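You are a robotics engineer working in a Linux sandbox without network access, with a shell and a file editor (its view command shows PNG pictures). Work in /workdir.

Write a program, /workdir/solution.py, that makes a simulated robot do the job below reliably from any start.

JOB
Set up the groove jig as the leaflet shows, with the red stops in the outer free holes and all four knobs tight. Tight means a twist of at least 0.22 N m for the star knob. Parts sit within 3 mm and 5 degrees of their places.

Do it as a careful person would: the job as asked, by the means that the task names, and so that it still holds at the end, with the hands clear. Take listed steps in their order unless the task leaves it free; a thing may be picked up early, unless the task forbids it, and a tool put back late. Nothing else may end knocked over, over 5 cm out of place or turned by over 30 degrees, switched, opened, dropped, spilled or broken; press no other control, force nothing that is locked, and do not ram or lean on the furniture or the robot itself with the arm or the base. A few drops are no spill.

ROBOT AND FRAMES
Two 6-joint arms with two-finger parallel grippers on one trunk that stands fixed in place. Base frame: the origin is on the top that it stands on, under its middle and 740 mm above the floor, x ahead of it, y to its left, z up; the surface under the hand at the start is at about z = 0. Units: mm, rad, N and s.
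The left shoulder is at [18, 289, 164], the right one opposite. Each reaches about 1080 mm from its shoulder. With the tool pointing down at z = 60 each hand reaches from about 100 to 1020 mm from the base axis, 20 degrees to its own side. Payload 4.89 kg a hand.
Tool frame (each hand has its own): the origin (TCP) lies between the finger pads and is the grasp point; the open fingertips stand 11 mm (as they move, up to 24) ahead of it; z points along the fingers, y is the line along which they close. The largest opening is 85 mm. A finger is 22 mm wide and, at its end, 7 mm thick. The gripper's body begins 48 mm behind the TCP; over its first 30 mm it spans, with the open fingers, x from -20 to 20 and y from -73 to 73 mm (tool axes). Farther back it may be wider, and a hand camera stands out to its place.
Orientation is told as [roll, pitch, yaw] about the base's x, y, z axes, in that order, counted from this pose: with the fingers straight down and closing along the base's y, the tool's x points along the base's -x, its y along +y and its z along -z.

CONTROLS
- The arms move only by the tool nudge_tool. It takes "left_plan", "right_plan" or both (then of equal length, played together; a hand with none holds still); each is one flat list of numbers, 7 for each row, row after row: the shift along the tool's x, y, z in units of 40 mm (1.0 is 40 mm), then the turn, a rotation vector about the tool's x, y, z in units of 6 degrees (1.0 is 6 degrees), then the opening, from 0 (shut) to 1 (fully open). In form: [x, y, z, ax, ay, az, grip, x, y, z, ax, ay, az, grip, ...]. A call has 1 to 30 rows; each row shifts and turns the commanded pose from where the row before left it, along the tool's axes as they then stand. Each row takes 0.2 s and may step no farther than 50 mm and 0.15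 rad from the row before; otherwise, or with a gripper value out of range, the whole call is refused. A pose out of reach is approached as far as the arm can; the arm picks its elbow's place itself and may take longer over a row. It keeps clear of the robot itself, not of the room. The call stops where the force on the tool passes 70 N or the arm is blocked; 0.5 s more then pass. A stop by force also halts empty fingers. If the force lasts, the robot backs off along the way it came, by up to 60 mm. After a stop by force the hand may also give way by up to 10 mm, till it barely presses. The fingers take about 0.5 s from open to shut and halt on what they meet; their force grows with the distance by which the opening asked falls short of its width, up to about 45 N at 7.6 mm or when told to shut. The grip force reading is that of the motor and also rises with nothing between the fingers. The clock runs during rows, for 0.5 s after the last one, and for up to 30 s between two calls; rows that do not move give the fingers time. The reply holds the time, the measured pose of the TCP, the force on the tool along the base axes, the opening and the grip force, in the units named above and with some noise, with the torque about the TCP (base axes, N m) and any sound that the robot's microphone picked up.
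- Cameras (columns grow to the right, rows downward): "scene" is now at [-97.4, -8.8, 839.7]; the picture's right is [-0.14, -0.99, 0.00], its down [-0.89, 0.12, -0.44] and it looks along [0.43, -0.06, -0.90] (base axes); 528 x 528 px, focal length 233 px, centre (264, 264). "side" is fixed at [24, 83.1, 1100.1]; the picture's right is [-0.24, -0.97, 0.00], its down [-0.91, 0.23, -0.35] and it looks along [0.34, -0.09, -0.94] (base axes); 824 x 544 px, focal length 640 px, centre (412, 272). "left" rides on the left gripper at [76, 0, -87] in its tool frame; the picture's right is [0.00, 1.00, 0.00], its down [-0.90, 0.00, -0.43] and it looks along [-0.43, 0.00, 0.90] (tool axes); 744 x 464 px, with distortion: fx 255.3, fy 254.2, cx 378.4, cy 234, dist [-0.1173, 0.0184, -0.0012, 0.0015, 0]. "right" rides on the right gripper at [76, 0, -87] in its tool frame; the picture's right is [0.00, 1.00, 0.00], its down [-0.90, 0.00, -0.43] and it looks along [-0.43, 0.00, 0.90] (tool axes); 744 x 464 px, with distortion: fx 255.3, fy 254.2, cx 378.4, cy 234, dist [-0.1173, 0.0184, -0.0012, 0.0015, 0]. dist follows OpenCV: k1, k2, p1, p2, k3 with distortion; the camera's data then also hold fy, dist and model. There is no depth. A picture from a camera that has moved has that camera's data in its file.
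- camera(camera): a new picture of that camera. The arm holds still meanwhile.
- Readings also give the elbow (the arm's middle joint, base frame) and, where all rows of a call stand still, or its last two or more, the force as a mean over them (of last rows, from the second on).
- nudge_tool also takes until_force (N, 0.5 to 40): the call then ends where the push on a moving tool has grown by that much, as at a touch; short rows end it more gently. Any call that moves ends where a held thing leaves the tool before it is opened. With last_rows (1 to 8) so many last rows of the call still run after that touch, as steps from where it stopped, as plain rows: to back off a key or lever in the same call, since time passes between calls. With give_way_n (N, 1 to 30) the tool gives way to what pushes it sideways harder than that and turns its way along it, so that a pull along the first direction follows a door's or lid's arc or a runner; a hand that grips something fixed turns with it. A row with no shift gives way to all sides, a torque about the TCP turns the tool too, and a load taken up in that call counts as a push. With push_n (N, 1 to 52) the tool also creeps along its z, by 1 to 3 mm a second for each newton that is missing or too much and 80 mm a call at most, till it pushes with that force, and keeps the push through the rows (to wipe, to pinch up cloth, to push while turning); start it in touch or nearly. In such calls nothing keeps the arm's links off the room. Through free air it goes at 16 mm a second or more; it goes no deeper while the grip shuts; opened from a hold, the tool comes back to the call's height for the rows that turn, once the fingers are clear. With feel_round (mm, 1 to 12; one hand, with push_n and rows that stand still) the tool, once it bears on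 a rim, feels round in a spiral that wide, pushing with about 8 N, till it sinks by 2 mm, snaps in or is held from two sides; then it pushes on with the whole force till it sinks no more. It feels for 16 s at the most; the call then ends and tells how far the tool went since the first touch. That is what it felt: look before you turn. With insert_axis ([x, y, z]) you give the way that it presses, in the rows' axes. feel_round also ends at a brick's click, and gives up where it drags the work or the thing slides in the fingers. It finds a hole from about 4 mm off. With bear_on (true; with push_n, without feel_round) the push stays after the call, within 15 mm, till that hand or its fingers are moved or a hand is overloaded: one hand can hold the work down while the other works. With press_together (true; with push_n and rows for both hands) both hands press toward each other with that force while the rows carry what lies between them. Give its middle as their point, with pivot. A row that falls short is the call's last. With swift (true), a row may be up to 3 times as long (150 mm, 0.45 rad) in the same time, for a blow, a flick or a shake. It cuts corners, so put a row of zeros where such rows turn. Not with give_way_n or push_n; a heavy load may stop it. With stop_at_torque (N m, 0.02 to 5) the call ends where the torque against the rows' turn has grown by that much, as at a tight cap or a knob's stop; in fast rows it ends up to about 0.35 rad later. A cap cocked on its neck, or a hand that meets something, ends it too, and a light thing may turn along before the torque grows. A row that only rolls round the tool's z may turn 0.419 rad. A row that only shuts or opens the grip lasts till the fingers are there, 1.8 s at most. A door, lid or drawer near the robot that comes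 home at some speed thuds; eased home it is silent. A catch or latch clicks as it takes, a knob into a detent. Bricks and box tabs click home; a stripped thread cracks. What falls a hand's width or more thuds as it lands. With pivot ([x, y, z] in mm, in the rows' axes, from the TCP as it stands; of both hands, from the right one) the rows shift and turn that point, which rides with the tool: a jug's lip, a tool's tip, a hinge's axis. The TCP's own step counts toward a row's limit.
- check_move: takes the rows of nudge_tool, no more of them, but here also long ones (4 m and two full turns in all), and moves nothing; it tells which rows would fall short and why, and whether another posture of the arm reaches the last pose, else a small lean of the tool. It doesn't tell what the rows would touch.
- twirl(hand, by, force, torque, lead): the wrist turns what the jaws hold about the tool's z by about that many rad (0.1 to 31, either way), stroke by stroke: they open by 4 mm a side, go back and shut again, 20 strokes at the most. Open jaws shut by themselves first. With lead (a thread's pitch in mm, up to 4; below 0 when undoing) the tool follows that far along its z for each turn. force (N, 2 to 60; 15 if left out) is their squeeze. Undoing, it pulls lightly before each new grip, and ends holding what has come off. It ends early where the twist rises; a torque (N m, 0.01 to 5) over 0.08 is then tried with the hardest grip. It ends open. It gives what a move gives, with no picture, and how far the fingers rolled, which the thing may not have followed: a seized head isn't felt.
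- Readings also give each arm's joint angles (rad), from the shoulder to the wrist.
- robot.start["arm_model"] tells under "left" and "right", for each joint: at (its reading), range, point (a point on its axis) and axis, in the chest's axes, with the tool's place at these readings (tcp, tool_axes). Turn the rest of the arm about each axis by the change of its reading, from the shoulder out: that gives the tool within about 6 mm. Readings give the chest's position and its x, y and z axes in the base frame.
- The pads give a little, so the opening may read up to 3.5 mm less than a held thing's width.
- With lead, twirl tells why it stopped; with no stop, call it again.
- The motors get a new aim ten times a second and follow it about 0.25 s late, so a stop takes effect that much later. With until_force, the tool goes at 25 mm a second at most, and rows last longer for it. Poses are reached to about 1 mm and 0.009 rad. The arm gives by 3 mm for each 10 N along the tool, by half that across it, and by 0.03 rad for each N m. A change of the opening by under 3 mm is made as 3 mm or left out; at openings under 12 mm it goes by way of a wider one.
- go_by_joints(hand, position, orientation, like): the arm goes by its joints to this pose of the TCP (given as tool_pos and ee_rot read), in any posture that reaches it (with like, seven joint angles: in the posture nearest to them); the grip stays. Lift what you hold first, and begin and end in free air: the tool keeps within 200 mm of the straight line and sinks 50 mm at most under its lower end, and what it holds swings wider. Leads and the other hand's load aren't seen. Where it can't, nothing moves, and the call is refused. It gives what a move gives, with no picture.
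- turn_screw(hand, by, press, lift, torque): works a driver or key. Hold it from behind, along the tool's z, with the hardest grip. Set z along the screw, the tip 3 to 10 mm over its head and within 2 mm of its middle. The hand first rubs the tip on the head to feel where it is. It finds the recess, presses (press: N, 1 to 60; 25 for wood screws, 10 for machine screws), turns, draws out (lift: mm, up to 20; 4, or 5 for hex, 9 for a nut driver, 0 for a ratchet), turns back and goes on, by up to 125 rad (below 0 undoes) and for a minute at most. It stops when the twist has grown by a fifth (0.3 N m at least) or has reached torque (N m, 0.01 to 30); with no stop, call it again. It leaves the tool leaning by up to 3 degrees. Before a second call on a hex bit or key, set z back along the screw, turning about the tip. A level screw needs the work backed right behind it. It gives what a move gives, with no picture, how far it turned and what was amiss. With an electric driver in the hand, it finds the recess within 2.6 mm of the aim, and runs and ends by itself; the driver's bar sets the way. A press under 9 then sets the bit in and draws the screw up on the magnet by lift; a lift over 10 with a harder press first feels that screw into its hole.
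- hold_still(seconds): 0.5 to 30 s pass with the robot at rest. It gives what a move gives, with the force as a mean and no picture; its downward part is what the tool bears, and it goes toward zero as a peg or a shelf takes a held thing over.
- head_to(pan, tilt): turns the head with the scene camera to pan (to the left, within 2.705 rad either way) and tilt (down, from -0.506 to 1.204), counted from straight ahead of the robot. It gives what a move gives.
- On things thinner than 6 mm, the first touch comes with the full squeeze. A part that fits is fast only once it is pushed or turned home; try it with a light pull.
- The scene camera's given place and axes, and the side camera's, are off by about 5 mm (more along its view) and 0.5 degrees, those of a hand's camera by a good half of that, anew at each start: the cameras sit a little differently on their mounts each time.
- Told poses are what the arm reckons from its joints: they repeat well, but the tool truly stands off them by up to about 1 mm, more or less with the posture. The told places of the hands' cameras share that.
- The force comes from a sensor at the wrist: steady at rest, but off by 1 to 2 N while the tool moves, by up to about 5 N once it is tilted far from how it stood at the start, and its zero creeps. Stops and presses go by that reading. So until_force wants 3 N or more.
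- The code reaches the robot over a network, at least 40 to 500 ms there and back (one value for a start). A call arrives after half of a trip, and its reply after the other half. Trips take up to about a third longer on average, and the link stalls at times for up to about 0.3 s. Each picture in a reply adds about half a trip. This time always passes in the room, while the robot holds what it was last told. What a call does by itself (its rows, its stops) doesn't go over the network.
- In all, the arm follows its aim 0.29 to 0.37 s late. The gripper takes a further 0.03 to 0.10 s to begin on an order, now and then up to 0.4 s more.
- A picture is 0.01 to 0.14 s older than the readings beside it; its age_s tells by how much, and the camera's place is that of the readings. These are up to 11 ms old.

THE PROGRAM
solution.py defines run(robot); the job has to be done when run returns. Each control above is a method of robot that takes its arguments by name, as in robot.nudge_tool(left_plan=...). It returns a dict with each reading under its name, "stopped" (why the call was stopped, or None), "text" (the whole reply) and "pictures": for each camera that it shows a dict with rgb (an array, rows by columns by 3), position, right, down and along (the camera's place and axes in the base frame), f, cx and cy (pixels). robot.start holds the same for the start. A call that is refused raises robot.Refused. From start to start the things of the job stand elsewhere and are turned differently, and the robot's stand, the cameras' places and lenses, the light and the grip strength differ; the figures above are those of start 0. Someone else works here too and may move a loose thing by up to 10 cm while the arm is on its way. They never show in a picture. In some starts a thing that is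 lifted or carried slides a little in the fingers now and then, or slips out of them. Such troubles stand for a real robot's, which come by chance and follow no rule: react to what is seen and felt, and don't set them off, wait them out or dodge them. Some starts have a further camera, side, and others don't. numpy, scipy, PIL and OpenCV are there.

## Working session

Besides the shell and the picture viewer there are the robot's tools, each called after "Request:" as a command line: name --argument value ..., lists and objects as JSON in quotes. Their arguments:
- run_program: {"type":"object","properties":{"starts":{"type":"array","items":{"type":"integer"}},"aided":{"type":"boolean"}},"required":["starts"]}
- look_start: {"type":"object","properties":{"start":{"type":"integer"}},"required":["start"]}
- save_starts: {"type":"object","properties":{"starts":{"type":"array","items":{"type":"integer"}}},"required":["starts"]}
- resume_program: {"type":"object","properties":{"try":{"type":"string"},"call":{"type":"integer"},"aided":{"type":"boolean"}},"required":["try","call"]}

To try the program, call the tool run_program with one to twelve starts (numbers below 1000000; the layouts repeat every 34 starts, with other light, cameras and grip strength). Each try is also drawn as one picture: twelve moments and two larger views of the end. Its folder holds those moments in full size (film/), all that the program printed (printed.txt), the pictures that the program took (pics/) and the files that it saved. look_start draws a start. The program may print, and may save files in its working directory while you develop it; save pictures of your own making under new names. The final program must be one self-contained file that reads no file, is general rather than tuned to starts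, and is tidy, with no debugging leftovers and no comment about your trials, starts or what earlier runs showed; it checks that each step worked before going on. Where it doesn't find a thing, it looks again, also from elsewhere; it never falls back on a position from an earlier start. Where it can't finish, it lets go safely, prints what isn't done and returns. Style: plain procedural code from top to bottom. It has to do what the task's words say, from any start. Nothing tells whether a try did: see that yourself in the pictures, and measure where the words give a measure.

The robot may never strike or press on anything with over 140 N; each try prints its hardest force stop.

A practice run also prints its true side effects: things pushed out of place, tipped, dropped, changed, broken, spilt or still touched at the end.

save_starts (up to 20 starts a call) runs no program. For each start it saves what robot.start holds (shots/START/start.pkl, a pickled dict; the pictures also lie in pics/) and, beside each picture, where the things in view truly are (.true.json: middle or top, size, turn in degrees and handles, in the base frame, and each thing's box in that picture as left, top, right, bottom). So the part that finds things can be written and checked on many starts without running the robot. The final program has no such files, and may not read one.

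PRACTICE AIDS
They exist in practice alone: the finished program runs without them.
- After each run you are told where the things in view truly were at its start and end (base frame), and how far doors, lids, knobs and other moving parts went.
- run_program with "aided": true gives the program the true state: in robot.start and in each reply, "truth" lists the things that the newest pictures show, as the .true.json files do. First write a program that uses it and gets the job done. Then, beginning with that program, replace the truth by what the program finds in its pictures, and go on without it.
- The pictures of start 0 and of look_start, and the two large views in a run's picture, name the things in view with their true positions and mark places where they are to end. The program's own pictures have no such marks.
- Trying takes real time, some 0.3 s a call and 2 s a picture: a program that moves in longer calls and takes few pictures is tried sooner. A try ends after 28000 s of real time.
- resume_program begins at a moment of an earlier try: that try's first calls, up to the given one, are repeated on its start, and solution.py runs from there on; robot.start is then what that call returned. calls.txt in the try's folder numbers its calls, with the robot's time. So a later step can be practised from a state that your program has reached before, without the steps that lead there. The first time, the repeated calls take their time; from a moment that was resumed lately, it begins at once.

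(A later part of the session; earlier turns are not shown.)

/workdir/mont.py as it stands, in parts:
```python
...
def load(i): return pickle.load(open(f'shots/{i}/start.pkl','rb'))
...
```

View /workdir/pics/m0.png

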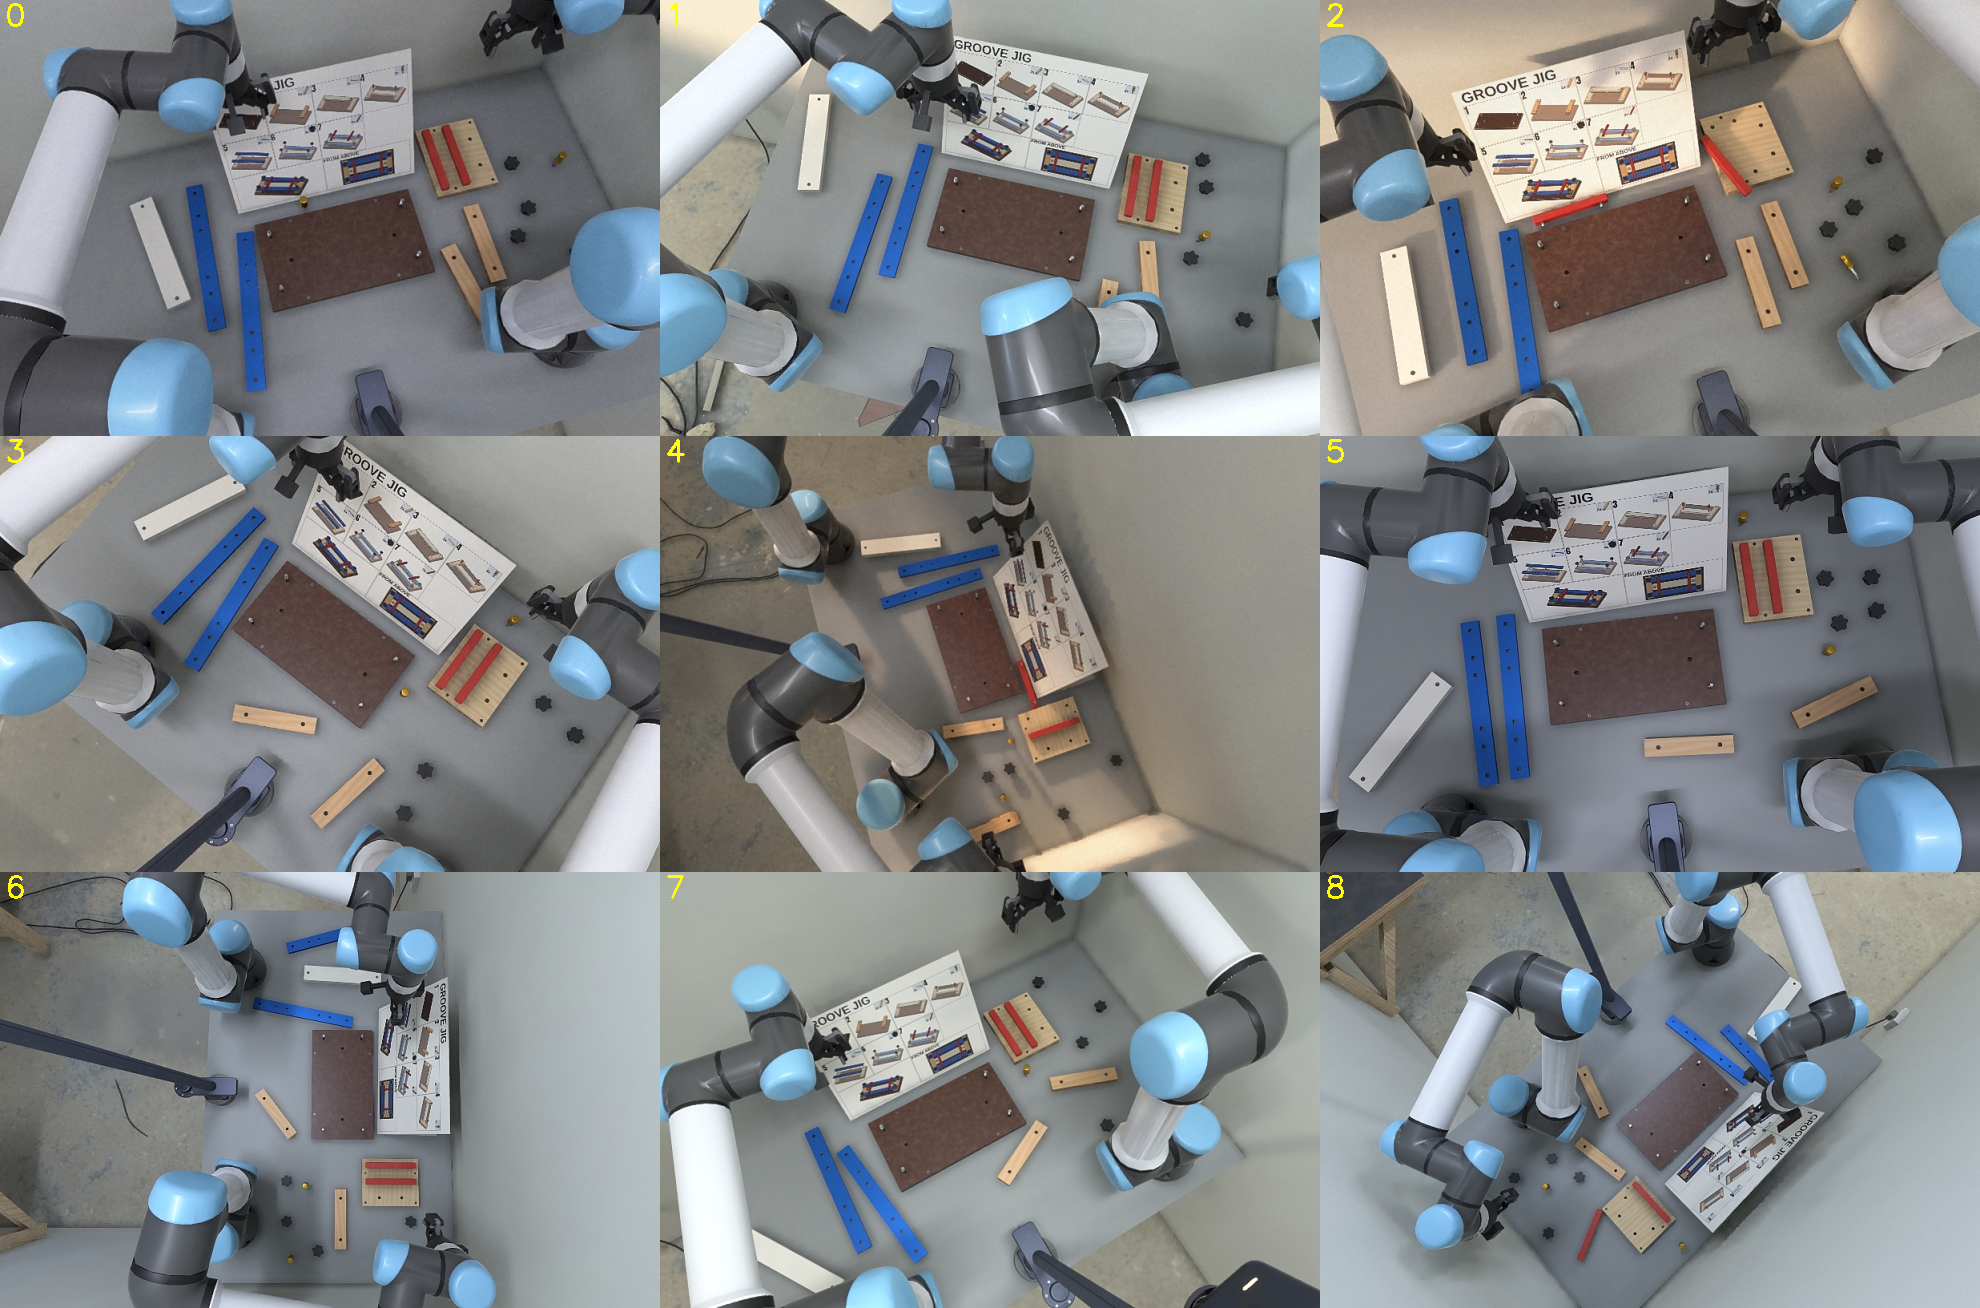

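View /workdir/pics/m9.png

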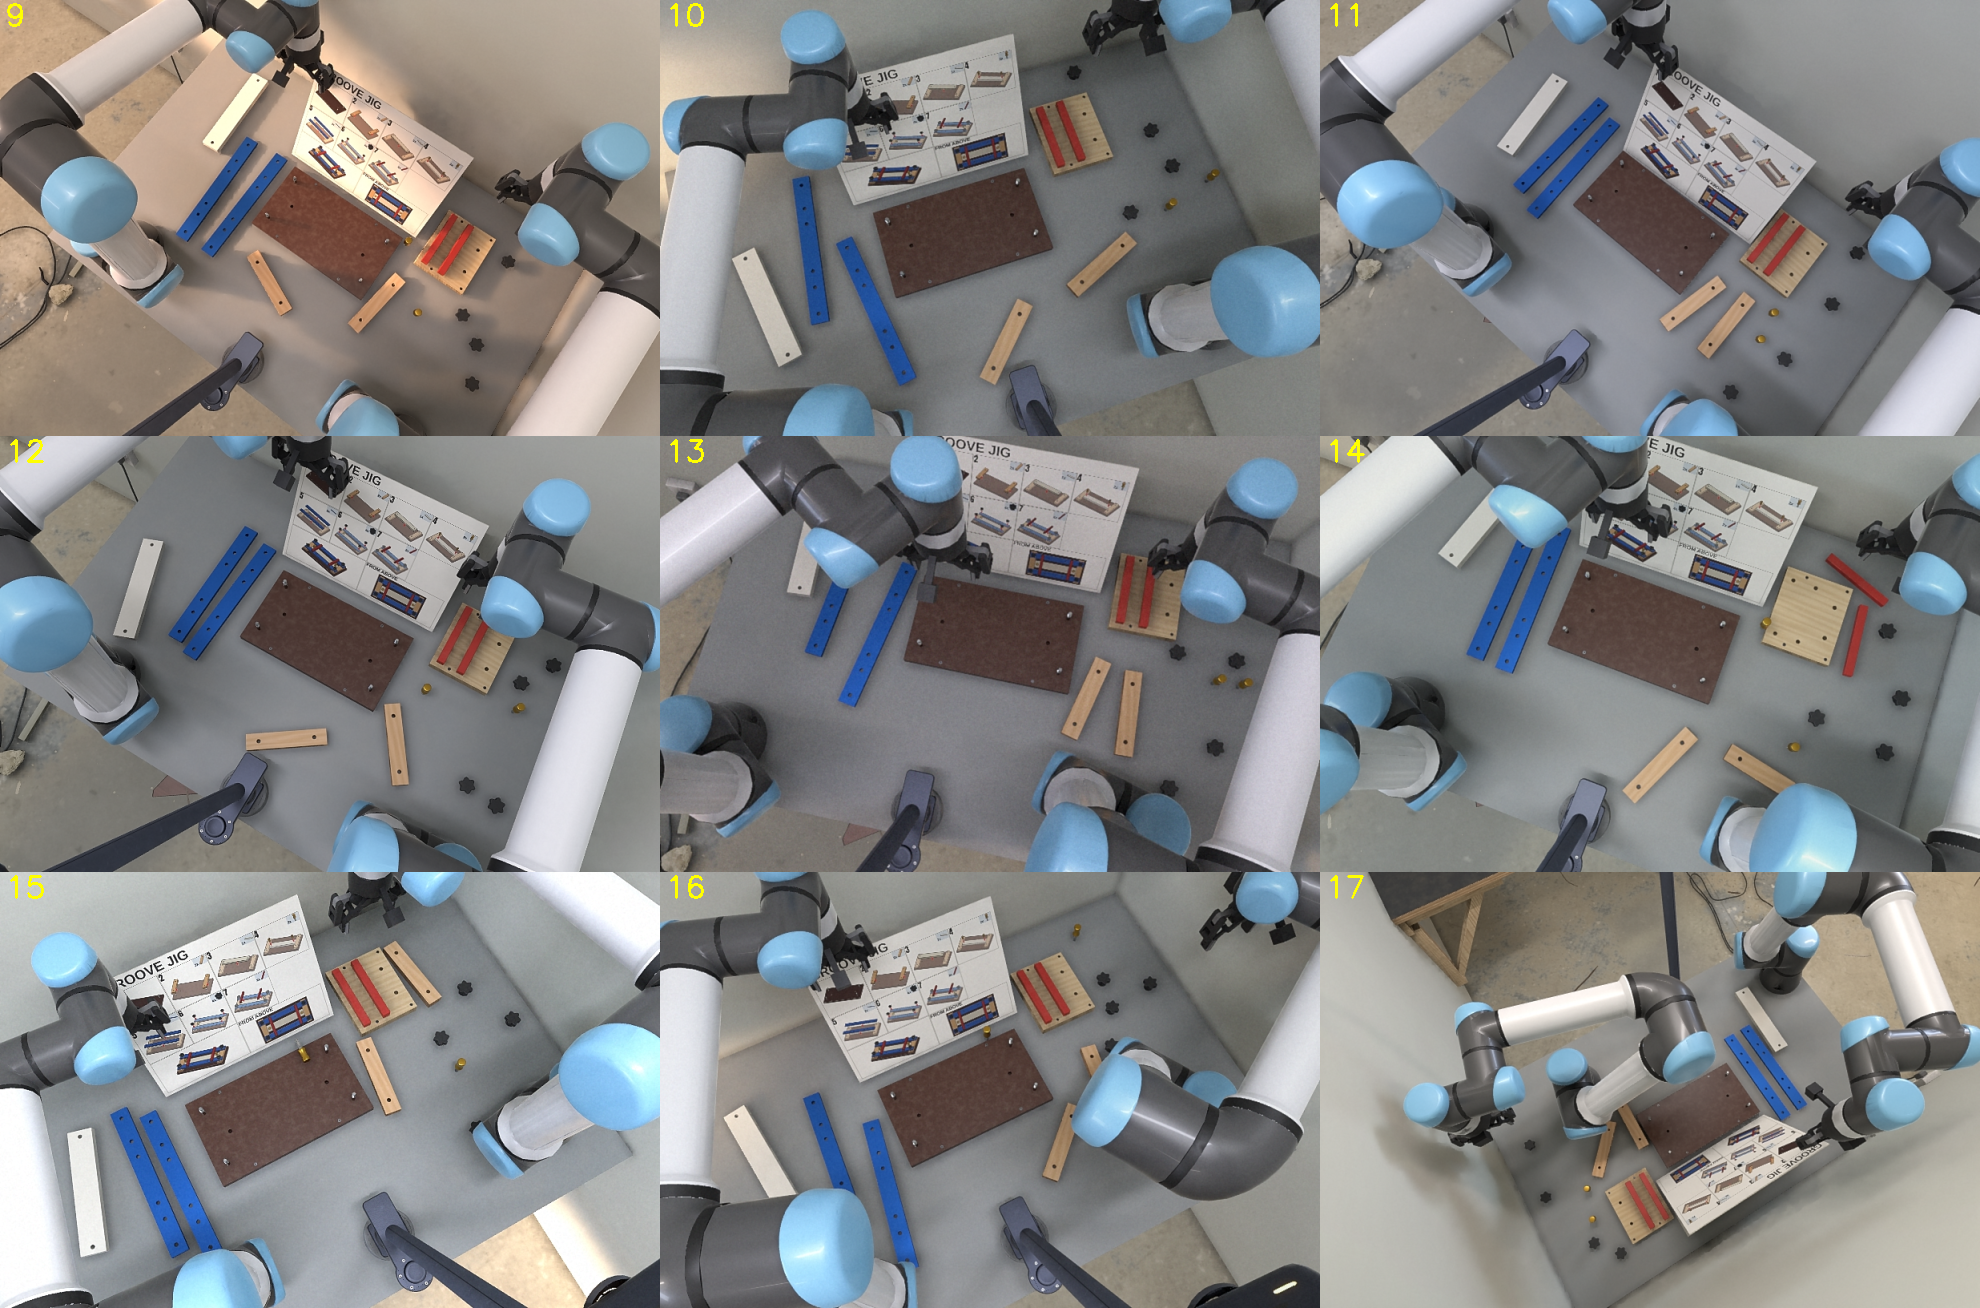

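```bash
cd /workdir; cat > tr.py <<'E'
import json,glob
def things(i):
    out=[]
    for c in ['scene','side','left','right']:
        try: d=json.load(open(f'shots/{i}/pics/000_{c}.true.json'))
        except: continue
        for t in d['things']:
            if not any(t['name']==u['name'] and t['centre']==u['centre'] for u in out): out.append(t)
    return sorted(out,key=lambda t:t['name'])
if __name__=='__main__':
    for nm in ['end stop','index pin','star knob','jig batten','guide rail','drawer front','leaflet']:
        print(nm)
        for i in range(34):
            print(i,' | '.join('%d %d %d y%d t%s'%(*t['centre'],t['yaw'],t['tilt'])+(' '+str([int(v) for v in t['size']]) if (nm in('end stop',) and t['tilt']) or i==0 else '') for t in things(i) if t['name']==nm))
    print(set(t['name'] for i in range(34) for t in things(i)))
E
python3 tr.py
```

```text
end stop
0 496 -286 26 y-90 t0 [18, 156, 25] | 496 -336 26 y-90 t0 [18, 156, 25]
1 546 -336 26 y-90 t0 | 546 -386 26 y-90 t0
2 470 150 9 y-134 t90 [18, 156, 25] | 463 -179 26 y-73 t0
3 496 -186 26 y-90 t0 | 496 -236 26 y-90 t0
4 520 -235 13 y179 t180 [18, 156, 25] | 546 -386 26 y-90 t0
5 496 -236 26 y-90 t0 | 496 -286 26 y-90 t0
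6 546 -236 26 y-90 t0 | 546 -286 26 y-90 t0
7 546 -236 26 y-90 t0 | 546 -286 26 y-90 t0
8 546 -336 26 y-90 t0 | 490 -538 13 y-155 t0
9 546 -236 26 y-90 t0 | 546 -286 26 y-90 t0
10 546 -236 26 y-90 t0 | 546 -286 26 y-90 t0
11 546 -186 26 y-90 t0 | 546 -236 26 y-90 t0
12 546 -236 26 y-90 t0 | 546 -286 26 y-90 t0
13 546 -336 26 y-90 t0 | 546 -386 26 y-90 t0
14 658 -363 13 y158 t0 | 530 -399 13 y94 t0
15 496 -186 26 y-90 t0 | 496 -236 26 y-90 t0
16 496 -286 26 y-90 t0 | 496 -336 26 y-90 t0
17 496 -386 26 y-90 t0 | 496 -436 26 y-90 t0
18 546 -236 26 y-90 t0 | 546 -286 26 y-90 t0
19 496 -186 26 y-90 t0 | 496 -236 26 y-90 t0
20 546 -186 26 y-90 t0 | 546 -236 26 y-90 t0
21 546 -236 26 y-90 t0 | 546 -286 26 y-90 t0
22 427 -188 9 y89 t90 [18, 156, 25] | 546 -286 26 y-90 t0
23 496 -186 26 y-90 t0 | 496 -236 26 y-90 t0
24 546 -236 26 y-90 t0 | 546 -286 26 y-90 t0
25 546 -236 26 y-90 t0 | 546 -286 26 y-90 t0
26 546 -336 26 y-90 t0 | 546 -386 26 y-90 t0
27 546 -236 26 y-90 t0 | 546 -286 26 y-90 t0
28 496 -286 26 y-90 t0 | 496 -336 26 y-90 t0
29 546 -236 26 y-90 t0 | 546 -286 26 y-90 t0
30 546 -236 26 y-90 t0 | 546 -286 26 y-90 t0
31 496 -186 26 y-90 t0 | 496 -236 26 y-90 t0
32 546 -336 26 y-90 t0 | 546 -386 26 y-90 t0
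33 496 -236 26 y-90 t0 | 496 -286 26 y-90 t0
index pin
0 463 35 29 y-97 t0 [18, 18, 58] | 424 -562 29 y-120 t0 [18, 18, 58]
1 193 -379 29 y-133 t0 | 456 -509 29 y78 t0
2 187 -344 9 y102 t90 | 352 -375 29 y150 t0
3 362 -134 29 y-71 t0 | 634 -228 29 y-134 t0
4 343 -519 29 y-53 t0 | 412 -381 29 y-51 t0
5 627 -241 29 y-22 t0 | 326 -373 29 y-29 t0
6 240 -514 29 y-30 t0 | 281 -298 29 y-175 t0
7 417 -226 29 y167 t0
8 294 -539 29 y-101 t0 | 700 -355 29 y29 t0
9 349 -288 29 y61 t0 | 489 -171 29 y-132 t0
10 306 -434 29 y-64 t0 | 341 -551 29 y-140 t0
11 333 -316 29 y136 t0 | 403 -304 29 y149 t0
12 456 -434 29 y4 t0 | 393 -236 29 y81 t0
13 384 -555 29 y-49 t0 | 387 -609 29 y-173 t0
14 272 -340 29 y-19 t0 | 492 -208 29 y-128 t0
15 436 -28 27 y-93 t90 | 237 -315 29 y160 t0
16 612 -471 29 y73 t0 | 456 -137 29 y-1 t0
17 460 -578 29 y-124 t0 | 374 -551 29 y-88 t0
18 420 -438 29 y124 t0 | 327 -482 29 y75 t0
19 264 -194 29 y167 t0 | 437 -402 29 y170 t0
20 641 -308 29 y15 t0 | 327 -332 29 y-90 t0
21 277 -484 29 y-3 t0 | 519 -482 29 y43 t0
22 449 -209 29 y7 t0 | 409 -308 29 y36 t0
23 344 -384 29 y-94 t0 | 620 -201 29 y144 t0
24 640 -357 29 y-5 t0 | 417 -309 29 y-167 t0
25 362 -478 29 y48 t0 | 499 -175 29 y73 t0
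26 389 -451 29 y-128 t0 | 407 -518 29 y95 t0
27 528 -423 29 y-105 t0 | 697 -316 29 y90 t0
28 439 -198 27 y44 t90
29 424 -192 29 y-153 t0 | 710 -277 29 y71 t0
30 341 -387 29 y68 t0 | 387 -372 29 y-46 t0
31 366 -458 29 y-152 t0 | 315 -326 29 y96 t0
32 402 -503 29 y-26 t0 | 350 -596 29 y13 t0
33 601 -273 29 y-60 t0 | 371 -216 29 y-144 t0
star knob
0 448 -461 12 y70 t0 [36, 33, 24] | 333 -455 12 y162 t0 [36, 33, 24] | 276 -408 12 y-87 t0 [36, 33, 24]
1 659 -494 12 y-39 t0 | 589 -510 12 y14 t0 | 405 -493 12 y-65 t0 | 293 -622 12 y33 t0
2 272 -330 12 y-178 t0 | 300 -398 12 y63 t0 | 392 -487 12 y-156 t0 | 204 -447 12 y-135 t0
3 259 -267 12 y-36 t0 | 532 -387 12 y36 t0 | 162 -284 12 y-60 t0 | 517 -479 12 y-12 t0
4 318 -455 12 y50 t0 | 385 -453 12 y-60 t0 | 688 -530 12 y-138 t0 | 490 -618 12 y-1 t0
5 384 -411 12 y-80 t0 | 401 -493 12 y6 t0 | 482 -398 12 y-166 t0 | 474 -495 12 y92 t0
6 220 -287 12 y-80 t0 | 321 -496 12 y-74 t0 | 608 -409 12 y86 t0 | 223 -409 12 y105 t0
7 188 -332 12 y-126 t0 | 420 -410 12 y164 t0 | 492 -520 12 y-78 t0 | 649 -409 12 y54 t0
8 203 -599 12 y99 t0 | 238 -475 12 y-125 t0 | 401 -627 12 y13 t0 | 339 -449 12 y-2 t0
9 602 -417 12 y-43 t0 | 414 -389 12 y-117 t0 | 371 -455 12 y-122 t0 | 284 -493 12 y28 t0
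10 320 -349 12 y-98 t0 | 396 -484 12 y-99 t0 | 697 -353 12 y-41 t0 | 495 -473 12 y57 t0
11 337 -391 12 y-9 t0 | 196 -337 12 y133 t0 | 663 -381 12 y60 t0 | 516 -404 12 y72 t0
12 252 -410 12 y-87 t0 | 522 -419 12 y166 t0 | 245 -482 12 y-51 t0 | 598 -468 12 y-44 t0
13 246 -571 12 y-47 t0 | 432 -470 12 y-99 t0 | 146 -488 12 y-23 t0 | 440 -596 12 y74 t0
14 347 -371 12 y131 t0 | 447 -522 12 y-78 t0 | 330 -521 12 y-29 t0 | 573 -456 12 y48 t0
15 101 -278 12 y12 t0 | 316 -319 12 y11 t0 | 279 -487 12 y-16 t0 | 397 -434 12 y-20 t0
16 300 -395 12 y-90 t0 | 468 -471 12 y161 t0 | 405 -570 12 y35 t0 | 389 -449 12 y27 t0
17 522 -610 12 y165 t0 | 329 -677 12 y96 t0 | 157 -650 12 y158 t0 | 587 -554 12 y119 t0
18 190 -338 12 y-21 t0 | 543 -473 12 y77 t0 | 263 -350 12 y-176 t0 | 213 -403 12 y-5 t0
19 345 -359 12 y17 t0 | 337 -233 12 y35 t0 | 624 -331 12 y-155 t0 | 501 -469 12 y-126 t0
20 403 -370 12 y111 t0 | 616 -365 12 y-54 t0 | 413 -468 12 y155 t0 | 498 -391 12 y-29 t0
21 430 -503 12 y44 t0 | 158 -369 12 y99 t0 | 386 -419 12 y-140 t0 | 592 -442 12 y-22 t0
22 384 -425 12 y-50 t0 | 470 -450 12 y134 t0 | 233 -463 12 y34 t0 | 449 -516 12 y134 t0
23 463 -401 12 y-126 t0 | 180 -309 12 y-146 t0 | 229 -447 12 y168 t0 | 246 -320 12 y-49 t0
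24 500 -402 12 y18 t0 | 509 -498 12 y-25 t0 | 324 -490 12 y-83 t0 | 405 -435 12 y-168 t0
25 439 -412 12 y0 t0 | 387 -399 12 y-87 t0 | 145 -245 12 y-86 t0 | 544 -425 12 y-70 t0
26 337 -576 12 y-142 t0 | 125 -577 12 y-52 t0 | 475 -511 12 y124 t0 | 517 -626 12 y47 t0
27 416 -465 12 y-33 t0 | 211 -383 12 y87 t0 | 192 -510 12 y-94 t0 | 294 -398 12 y62 t0
28 302 -405 12 y-34 t0 | 633 -416 12 y-120 t0 | 216 -378 12 y-91 t0 | 243 -572 12 y-30 t0
29 319 -449 12 y173 t0 | 412 -362 12 y78 t0 | 472 -410 12 y-2 t0 | 623 -421 12 y-178 t0
30 414 -440 12 y-10 t0 | 320 -492 12 y-13 t0 | 560 -425 12 y-179 t0 | 265 -412 12 y69 t0
31 208 -384 12 y18 t0 | 363 -404 12 y176 t0 | 482 -442 12 y17 t0 | 109 -299 12 y-15 t0
32 308 -455 12 y-152 t0 | 196 -397 12 y32 t0 | 432 -322 12 y-83 t0 | 617 -572 12 y-80 t0
33 509 -428 12 y177 t0 | 312 -303 12 y-111 t0 | 391 -424 12 y-52 t0 | 317 -241 12 y-5 t0
jig batten
0 202 -264 10 y-81 t0 [36, 180, 19] | 281 -331 10 y-90 t0 [36, 180, 19]
1 222 -322 10 y-90 t0 | 335 -408 10 y-78 t0
2 217 -157 10 y-94 t0 | 272 -235 10 y-92 t0
3 148 52 10 y28 t0 | 123 -166 10 y-101 t0
4 321 -309 10 y80 t0 | 275 -590 10 y93 t0
5 171 -69 10 y176 t0 | 224 -375 10 y18 t0
6 181 -75 10 y-142 t0 | 390 -401 10 y0 t0
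7 234 -107 10 y-154 t0 | 328 -354 10 y-19 t0
8 164 -238 10 y-107 t0 | 342 -364 10 y100 t0
9 315 -193 10 y-99 t0 | 195 67 10 y-23 t0
10 137 5 10 y46 t0 | 230 -246 10 y-157 t0
11 300 -143 10 y-103 t0 | 312 -237 10 y-91 t0
12 143 -19 10 y34 t0 | 256 -235 10 y-56 t0
13 295 -294 10 y-104 t0 | 282 -386 10 y-88 t0
14 147 -105 10 y65 t0 | 202 -312 10 y169 t0
15 491 -347 10 y-84 t0 | 307 -151 10 y-98 t0
16 147 -176 10 y-137 t0 | 236 -327 10 y80 t0
17 260 -333 10 y-92 t0 | 289 -449 10 y47 t0
18 225 -148 10 y-120 t0 | 360 -262 10 y-88 t0
19 173 143 10 y-3 t0 | 211 -378 10 y26 t0
20 243 -120 10 y-113 t0 | 278 -261 10 y-75 t0
21 337 -187 10 y-82 t0 | 320 -258 10 y-86 t0
22 286 -219 10 y-94 t0 | 266 -311 10 y-85 t0
23 224 -145 10 y-102 t0 | 270 -222 10 y-88 t0
24 174 -110 10 y22 t0 | 259 -364 10 y64 t0
25 233 -48 10 y7 t0 | 314 -313 10 y85 t0
26 243 -464 10 y-84 t0 | 313 -316 10 y-111 t0
27 333 -205 10 y82 t0 | 247 -305 10 y-87 t0
28 126 -170 10 y143 t0 | 260 -315 10 y-95 t0
29 180 -44 10 y-142 t0 | 266 -284 10 y-32 t0
30 218 -77 10 y26 t0 | 311 -280 10 y-63 t0
31 136 -53 10 y164 t0 | 256 -232 10 y-85 t0
32 140 -174 10 y-80 t0 | 283 -277 10 y-101 t0
33 260 -449 10 y-165 t0 | 163 -203 10 y-85 t0
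guide rail
0 269 199 5 y-7 t0 [340, 38, 10] | 410 274 5 y-1 t0 [340, 38, 10]
1 377 177 5 y0 t0 | 275 256 5 y-1 t0
2 300 298 5 y-5 t0 | 401 390 5 y-2 t0
3 293 292 5 y7 t0 | 331 391 5 y176 t0
4 332 160 5 y0 t0 | 412 234 5 y-5 t0
5 318 278 5 y1 t0 | 312 347 5 y-177 t0
6 368 545 5 y16 t0 | 263 267 5 y169 t0
7 301 259 5 y10 t0 | 386 338 5 y0 t0
8 318 139 5 y7 t0 | 471 229 5 y-2 t0
9 331 254 5 y0 t0 | 323 346 5 y3 t0
10 289 253 5 y10 t0 | 463 357 5 y-5 t0
11 379 326 5 y2 t0 | 405 397 5 y0 t0
12 367 277 5 y-2 t0 | 386 338 5 y0 t0
13 347 173 5 y-10 t0 | 438 286 5 y175 t0
14 382 273 5 y1 t0 | 386 338 5 y0 t0
15 299 332 5 y1 t0 | 336 388 5 y0 t0
16 218 220 5 y-8 t0 | 337 305 5 y178 t0
17 336 119 5 y0 t0 | 336 188 5 y0 t0
18 342 256 5 y-7 t0 | 433 350 5 y4 t0
19 221 283 5 y4 t0 | 340 372 5 y-4 t0
20 331 306 5 y8 t0 | 386 388 5 y0 t0
21 323 252 5 y5 t0 | 344 374 5 y4 t0
22 431 272 5 y-180 t0 | 376 347 5 y-2 t0
23 247 311 5 y6 t0 | 365 410 5 y-2 t0
24 434 518 5 y6 t0 | 375 313 5 y-11 t0
25 234 281 5 y178 t0 | 445 343 5 y180 t0
26 311 154 5 y7 t0 | 381 234 5 y1 t0
27 407 536 5 y-7 t0 | 513 342 5 y-1 t0
28 275 176 5 y5 t0 | 264 291 5 y2 t0
29 254 278 5 y169 t0 | 483 531 5 y-170 t0
30 293 256 5 y-4 t0 | 424 334 5 y-2 t0
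31 304 329 5 y1 t0 | 336 388 5 y0 t0
32 333 167 5 y0 t0 | 391 230 5 y2 t0
33 251 261 5 y-1 t0 | 333 323 5 y1 t0
drawer front
0 438 369 9 y-169 t0 [262, 52, 18]
1 491 447 9 y-167 t0
2 365 508 9 y-1 t0
3 413 514 9 y-23 t0
4 278 338 9 y-12 t0
5 270 506 9 y-43 t0
6 397 397 9 y-4 t0
7 272 500 9 y-145 t0
8 375 405 9 y-81 t0
9 536 447 9 y4 t0
10 363 471 9 y-168 t0
11 419 517 9 y9 t0
12 281 487 9 y20 t0
13 525 376 9 y4 t0
14 516 440 9 y-16 t0
15 374 508 9 y166 t0
16 415 447 9 y10 t0
17 170 253 9 y178 t0
18 448 502 9 y-28 t0
19 319 525 9 y-11 t0
20 431 541 9 y-36 t0
21 388 529 9 y5 t0
22 298 453 9 y-9 t0
23 491 503 9 y-176 t0
24 418 425 9 y-2 t0
25 452 440 9 y-1 t0
26 270 385 9 y-164 t0
27 507 429 9 y4 t0
28 416 397 9 y10 t0
29 445 380 9 y-4 t0
30 492 512 9 y-34 t0
31 409 535 9 y21 t0
32 314 373 9 y31 t0
33 328 491 9 y-65 t0
leaflet
0 583 -26 133 y-90 t0 [420, 193, 265]
1 633 -76 133 y-90 t0
2 583 74 133 y-90 t0
3 580 63 133 y-91 t0
4 629 -76 133 y-90 t0
5 571 25 133 y-87 t0
6 611 69 133 y-91 t0
7 628 31 133 y-89 t0
8 628 -57 133 y-89 t0
9 618 27 133 y-91 t0
10 626 32 133 y-90 t0
11 600 52 133 y-88 t0
12 633 24 133 y-90 t0
13 633 -76 133 y-90 t0
14 627 18 133 y-89 t0
15 583 74 133 y-90 t0
16 583 -26 133 y-90 t0
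17 556 -147 133 y-90 t0
18 633 24 133 y-90 t0
19 566 68 133 y-88 t0
20 633 74 133 y-90 t0
21 626 58 133 y-89 t0
22 633 24 133 y-90 t0
23 548 62 133 y-90 t0
24 611 18 133 y-91 t0
25 630 21 133 y-90 t0
26 623 -57 133 y-92 t0
27 618 35 133 y-91 t0
28 575 15 133 y-89 t0
29 619 3 133 y-90 t0
30 597 49 133 y-88 t0
31 577 65 133 y-92 t0
32 625 -53 133 y-88 t0
33 568 37 133 y-89 t0
{'drawer front', 'guide rail', 'end stop', 'index pin', 'jig batten', 'star knob', 'leaflet'}
```

```bash
cd /workdir; cat > base.py <<'E'
import numpy as np, cv2, pickle, os, time
from scipy.spatial.transform import Rotation as Rot
R0=np.diag([-1.,1,-1])
def Rof(rpy): return Rot.from_euler('xyz',rpy).as_matrix()@R0
S={}
def init(robot):
    S['r']=robot; S['last']=robot.start
def pose(h):
    l=S['last']; return np.array(l[h+'_tool_pos'],float),Rof(l[h+'_ee_rot'])
def rows(p,R,p1,R1,g,step=40,ang=0.12):
    rv=Rot.from_matrix(R.T@R1).as_rotvec()
    n=int(max(1,np.ceil(np.linalg.norm(p1-p)/step),np.ceil(np.linalg.norm(rv)/ang)))
    out=[];Rc=R
    for i in range(n):
        out.append(list(Rc.T@(p1-p)/n/40)+list(rv/n/np.radians(6))+[g])
        Rc=Rc@Rot.from_rotvec(rv/n).as_matrix()
    return out
def move(h,p1,rpy,g=1,step=40,**k):
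    p,R=pose(h)
    rs=rows(p,R,np.array(p1,float),Rof(rpy),g,step)
    for i in range(0,len(rs),30):
        S['last']=S['r'].nudge_tool(**{h+'_plan':[float(v) for r in rs[i:i+30] for v in r]},**k)
    l=S['last']
    print(h,np.round(p1,1),'->',l[h+'_tool_pos'],l[h+'_ee_rot'],l['stopped'],l['time_s'],l[h+'_wrist_force'],list(l['pictures']))
    return l
def snap(c,name):
    l=S['r'].camera(camera=c); p=l['pictures'][c]
    pickle.dump(p,open(name+'.pkl','wb'))
    cv2.imwrite(name+'.png',p['rgb'][:,:,::-1])
    return p
E
cat base.py > solution.py; cat >> solution.py <<'E'
def run(robot):
    init(robot)
    print(os.getcwd(), os.path.exists('/workdir/base.py'), dir(robot))
    print(robot.start.get('truth'))
    l=move('left',[400,125,330],[0,0,0]); print(l['text']); print(l.keys())
    n=np.array([-265,0,193.])/328; up=np.array([193,0,265.])/328
    rpy=[0,-0.5,0]; R=Rof(rpy)
    k=0
    for v in (50,-30):
      for y in (110,-26,-150):
        c=np.array([583,y,133.])+v*up+n*165
        p=c-R@np.array([76,0,-87.])
        move('left',p,rpy,1); snap('left',f'leaf{k}'); k+=1
    move('left',[350,50,200],[0,0,0]); snap('left','plate0')
    move('left',[350,-30,130],[0,0,0]); snap('left','plate1')
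    move('left',[330,280,200],[0,0,0]); snap('left','rails0')
    move('left',[450,280,150],[0,0,0]); snap('left','rails1')
    move('right',[500,-320,150],[0,0,0]); snap('right','stops0')
    move('right',[430,-520,130],[0,0,0]); snap('right','pin0')
    move('right',[430,-460,80],[0,0,0]); snap('right','knob0')
    move('right',[330,-320,200],[0,0,0]); snap('right','bat0')
E
```

```text
(no output)
```

Request:
run_program --starts '[0]' --aided true

```text
start 0: the program ran to its end; ended at 30 s after 29 calls; force stops 0; side effects: none; picture: runs/004_start0/film.png
truly, at the start (base frame, mm): drawer front middle [438.0, 369.0, 9.0], turned -169.0 degrees; jig batten middle [202.0, -264.0, 10.0], turned -81.0 degrees; guide rail middle [269.0, 199.0, 5.0], turned -7.0 degrees; end stop middle [496.0, -286.0, 26.0], turned -90.0 degrees; index pin middle [463.0, 35.0, 29.0], turned -97.0 degrees; jig batten middle [281.0, -331.0, 10.0], turned -90.0 degrees; guide rail middle [410.0, 274.0, 5.0], turned -1.0 degrees; end stop middle [496.0, -336.0, 26.0], turned -90.0 degrees; index pin middle [424.0, -562.0, 29.0], turned -120.0 degrees; star knob middle [448.0, -461.0, 12.0], turned 70.0 degrees; star knob middle [333.0, -455.0, 12.0], turned 162.0 degrees; star knob middle [276.0, -408.0, 12.0], turned -87.0 degrees; leaflet middle [583.0, -26.0, 133.0], turned -90.0 degrees
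truly, at the end (base frame, mm): drawer front middle [438.0, 369.0, 9.0], turned -169.0 degrees; jig batten middle [202.0, -264.0, 10.0], turned -81.0 degrees; guide rail middle [269.0, 199.0, 5.0], turned -7.0 degrees; end stop middle [496.0, -286.0, 26.0], turned -90.0 degrees; index pin middle [463.0, 35.0, 29.0], turned -97.0 degrees; jig batten middle [281.0, -331.0, 10.0], turned -90.0 degrees; guide rail middle [410.0, 274.0, 5.0], turned -1.0 degrees; end stop middle [496.0, -336.0, 26.0], turned -90.0 degrees; index pin middle [424.0, -562.0, 29.0], turned -120.0 degrees; star knob middle [448.0, -461.0, 12.0], turned 70.0 degrees; star knob middle [333.0, -455.0, 12.0], turned 162.0 degrees; star knob middle [210.0, -522.0, 12.0], turned -120.0 degrees; star knob middle [276.0, -408.0, 12.0], turned -87.0 degrees; leaflet middle [583.0, -26.0, 133.0], turned -90.0 degrees
pening: 85.3
left_grip_force: 0.1
left_joint angles: [0.414, -0.148, 0.0, 1.752, 1.606, 1.571, 0.415]
left_elbow: [0.1, 439.0, 584.1]
right_tool_pos: [552.6, -397.3, 322.9]
right_ee_rot: [0.0, 0.002, 0.002]
right_wrist_force: [-0.1, 0.2, 0.4]
right_wrist_torque: [-0.03, -0.01, -0.01]
right_opening: 85.3
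right_grip_force: 0.0
right_joint angles: [-0.229, -0.038, 0.0, 1.669, 1.628, 1.573, -0.23]
right_elbow: [46.0, -409.9, 589.0]
left joints allow a turn about the tool's z of: [3.316, -2.618]
chest position: [-0.1, 0.1, 164.0]
chest axes: [[1.0, 0.0001, 0.0], [-0.0001, 1.0, 0.0], [0.0, 0.0, 1.0]]
head pan, tilt: [-0.138, 1.121]
dict_keys(['stopped', 'text', 'time_s', 'left_tool_pos', 'left_ee_rot', 'left_wrist_force', 'left_wrist_torque', 'left_opening', 'left_grip_force', 'left_joint angles', 'left_elbow', 'right_tool_pos', 'right_ee_rot', 'right_wrist_force', 'right_wrist_torque', 'right_opening', 'right_grip_force', 'right_joint angles', 'right_elbow', "left joints allow a turn about the tool's z of", 'chest position', 'chest axes', 'head pan, tilt', 'truth', 'pictures'])
left [587.5 110.  230.6] -> [587.5, 110.1, 231.3] [-0.002, -0.492, -0.002] None 3.6 [-0.1, 0.1, 0.7] []
left [587.5 -26.  230.6] -> [587.2, -27.5, 229.5] [0.007, -0.503, -0.004] None 5.4 [0.4, -0.1, 0.4] []
left [ 587.5 -150.   230.6] -> [587.6, -149.7, 231.2] [-0.002, -0.501, 0.0] None 7.3 [0.4, 0.2, -0.1] []
left [540.4 110.  165.9] -> [540.2, 109.9, 165.4] [-0.007, -0.502, 0.0] None 9.7 [0.5, -0.6, 0.5] []
left [540.4 -26.  165.9] -> [541.4, -26.1, 165.1] [0.005, -0.499, 0.002] None 11.5 [0.2, 0.3, 0.5] []
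left [ 540.4 -150.   165.9] -> [540.0, -150.0, 166.2] [0.005, -0.499, 0.002] None 13.4 [0.7, 0.1, 0.3] []
left [350  50 200] -> [351.0, 51.2, 198.9] [-0.008, -0.009, -0.002] None 15.8 [0.4, 0.0, 0.1] []
left [350 -30 130] -> [349.3, -29.6, 129.5] [0.005, 0.005, -0.002] None 17.4 [0.1, 0.4, 0.5] []
left [330 280 200] -> [330.5, 279.3, 199.2] [-0.004, 0.002, -0.004] None 20.1 [-0.1, -0.4, 0.1] []
left [450 280 150] -> [450.5, 280.8, 150.1] [0.0, 0.005, 0.005] None 22.0 [0.0, 0.1, 0.3] []
right [ 500 -320  150] -> [500.2, -319.9, 150.2] [-0.002, 0.002, 0.002] None 24.0 [-0.9, 1.5, -0.6] []
right [ 430 -520  130] -> [429.3, -519.1, 128.7] [0.003, 0.0, 0.002] None 26.2 [0.1, 1.8, 0.3] []
right [ 430 -460   80] -> [430.4, -460.1, 80.2] [-0.004, 0.002, -0.009] None 27.6 [-0.7, 0.9, 0.1] []
right [ 330 -320  200] -> [329.0, -321.4, 200.0] [0.002, -0.005, 0.0] None 29.8 [-0.9, 1.0, -0.6] []
```

```bash
cd /workdir; ls runs/004_start0 runs/004_start0/pics; head -c 600 runs/004_start0/printed.txt; cat runs/004_start0/calls.txt | head -8 | cut -c1-300
```

```text
runs/004_start0:
bat0.pkl
bat0.png
calls.txt
film
film.png
knob0.pkl
knob0.png
leaf0.pkl
leaf0.png
leaf1.pkl
leaf1.png
leaf2.pkl
leaf2.png
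leaf3.pkl
leaf3.png
leaf4.pkl
leaf4.png
leaf5.pkl
leaf5.png
pics
pin0.pkl
pin0.png
plate0.pkl
plate0.png
plate1.pkl
plate1.png
printed.txt
rails0.pkl
rails0.png
rails1.pkl
rails1.png
solution.py
stops0.pkl
stops0.png

runs/004_start0/pics:
000_left.json
000_left.png
000_right.json
000_right.png
000_scene.json
000_scene.png
000_side.json
000_side.png
003_left.json
003_left.png
006_left.json
006_left.png
008_left.json
008_left.png
010_left.json
010_left.png
013_left.json
013_left.png
015_left.json
015_left.png
017_left.json
017_left.png
020_left.json
020_left.png
022_left.json
022_left.png
024_left.json
024_left.png
027_right.json
027_right.png
029_right.json
029_right.png
031_right.json
031_right.png
034_right.json
034_right.png
/workdir/runs/004_start0 True ['Refused', '__class__', '__copy__', '__deepcopy__', '__delattr__', '__dict__', '__dir__', '__doc__', '__eq__', '__firstlineno__', '__format__', '__ge__', '__getattr__', '__getattribute__', '__getstate__', '__gt__', '__hash__', '__init__', '__init_subclass__', '__le__', '__lt__', '__module__', '__ne__', '__new__', '__reduce__', '__reduce_ex__', '__repr__', '__setattr__', '__sizeof__', '__static_attributes__', '__str__', '__subclasshook__', '__weakref__', '_answer', '_n', 'start']
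[{'name': 'drawer front', 'centre': [438.0, 369.0, 9.0], 'size': [262.0, 52.0, 18.0],1 1.6 s nudge_tool
2 3.6 s nudge_tool
3 3.8 s camera
4 5.4 s nudge_tool
5 5.6 s camera
6 7.3 s nudge_tool
7 7.4 s camera
8 9.7 s nudge_tool
```

```bash
cd /workdir; cat > v.py <<'E'
import sys,cv2,numpy as np
# v.py out cols scale rot files...
out,cols,sc,rot=sys.argv[1],int(sys.argv[2]),float(sys.argv[3]),int(sys.argv[4])
ims=[]
for f in sys.argv[5:]:
    im=cv2.imread(f)
    if rot: im=im[::-1,::-1]
    im=cv2.resize(im,None,fx=sc,fy=sc,interpolation=cv2.INTER_CUBIC if sc>1 else cv2.INTER_AREA)
    cv2.putText(im,f.split('/')[-1][:-4],(5,18),0,0.6,(0,255,255),1); ims.append(im)
H=max(i.shape[0] for i in ims);W=max(i.shape[1] for i in ims)
ims=[cv2.copyMakeBorder(i,0,H-i.shape[0],0,W-i.shape[1],0) for i in ims]
while len(ims)%cols: ims.append(np.zeros_like(ims[0]))
cv2.imwrite('pics/'+out+'.png',np.vstack([np.hstack(ims[k:k+cols]) for k in range(0,len(ims),cols)]))
E
cat > leafmap.py <<'E'
import pickle,cv2,numpy as np
def proj(c,P):
    d=P-c['position']; z=d@c['along']; x=d@c['right']/z; y=d@c['down']/z
    k1,k2,p1,p2,_=c['dist']; r=x*x+y*y; s=1+k1*r+k2*r*r
    return (x*s+2*p1*x*y+p2*(r+2*x*x))*c['f']+c['cx'],(y*s+p1*(r+2*y*y)+2*p2*x*y)*c['fy']+c['cy']
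up=np.array([193,0,265.])/328
sc=4
U,V=np.meshgrid(np.arange(-210,210,1/sc),np.arange(130,-165,-1/sc))
P=np.array([583,-26,133.])+U[...,None]*np.array([0,-1,0])+V[...,None]*up
best=np.full(U.shape,1e9);out=np.zeros(U.shape+(3,),np.uint8)
for k in range(6):
    c=pickle.load(open(f'runs/004_start0/leaf{k}.pkl','rb'))
    u,v=proj(c,P); im=cv2.remap(c['rgb'],u.astype('f4'),v.astype('f4'),cv2.INTER_CUBIC)
    d=np.hypot(u-372,(v-170)*1.3)+(v>270)*1000
    m=d<best; best[m]=d[m]; out[m]=im[m]
cv2.imwrite('pics/leaf.png',out[:,:,::-1])
E
python3 leafmap.py
```

```text
(no output)
```

View /workdir/pics/leaf.png

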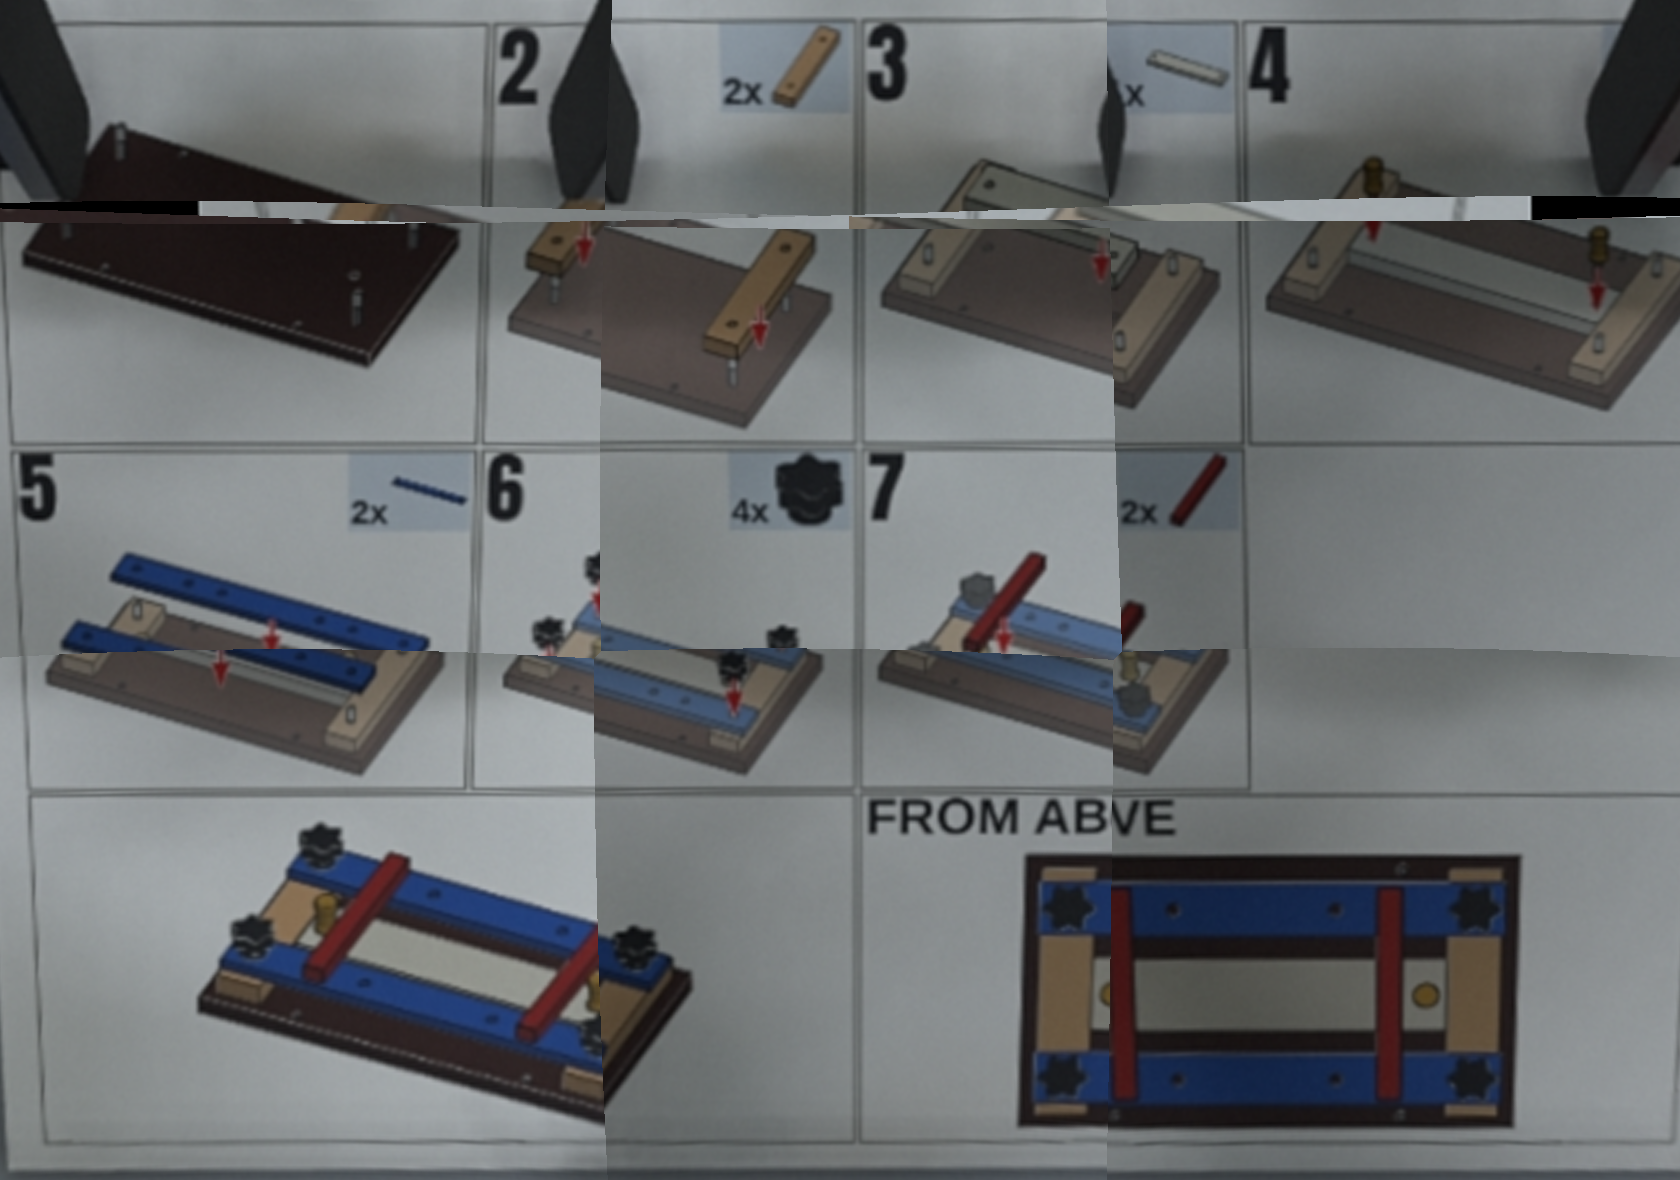

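```bash
cd /workdir; R=runs/004_start0; python3 v.py a 2 1.25 1 $R/plate0.png $R/plate1.png $R/rails0.png $R/rails1.png;  python3 v.py b 2 1.25 1 $R/stops0.png $R/pin0.png $R/knob0.png $R/bat0.png
```

```text
(no output)
```

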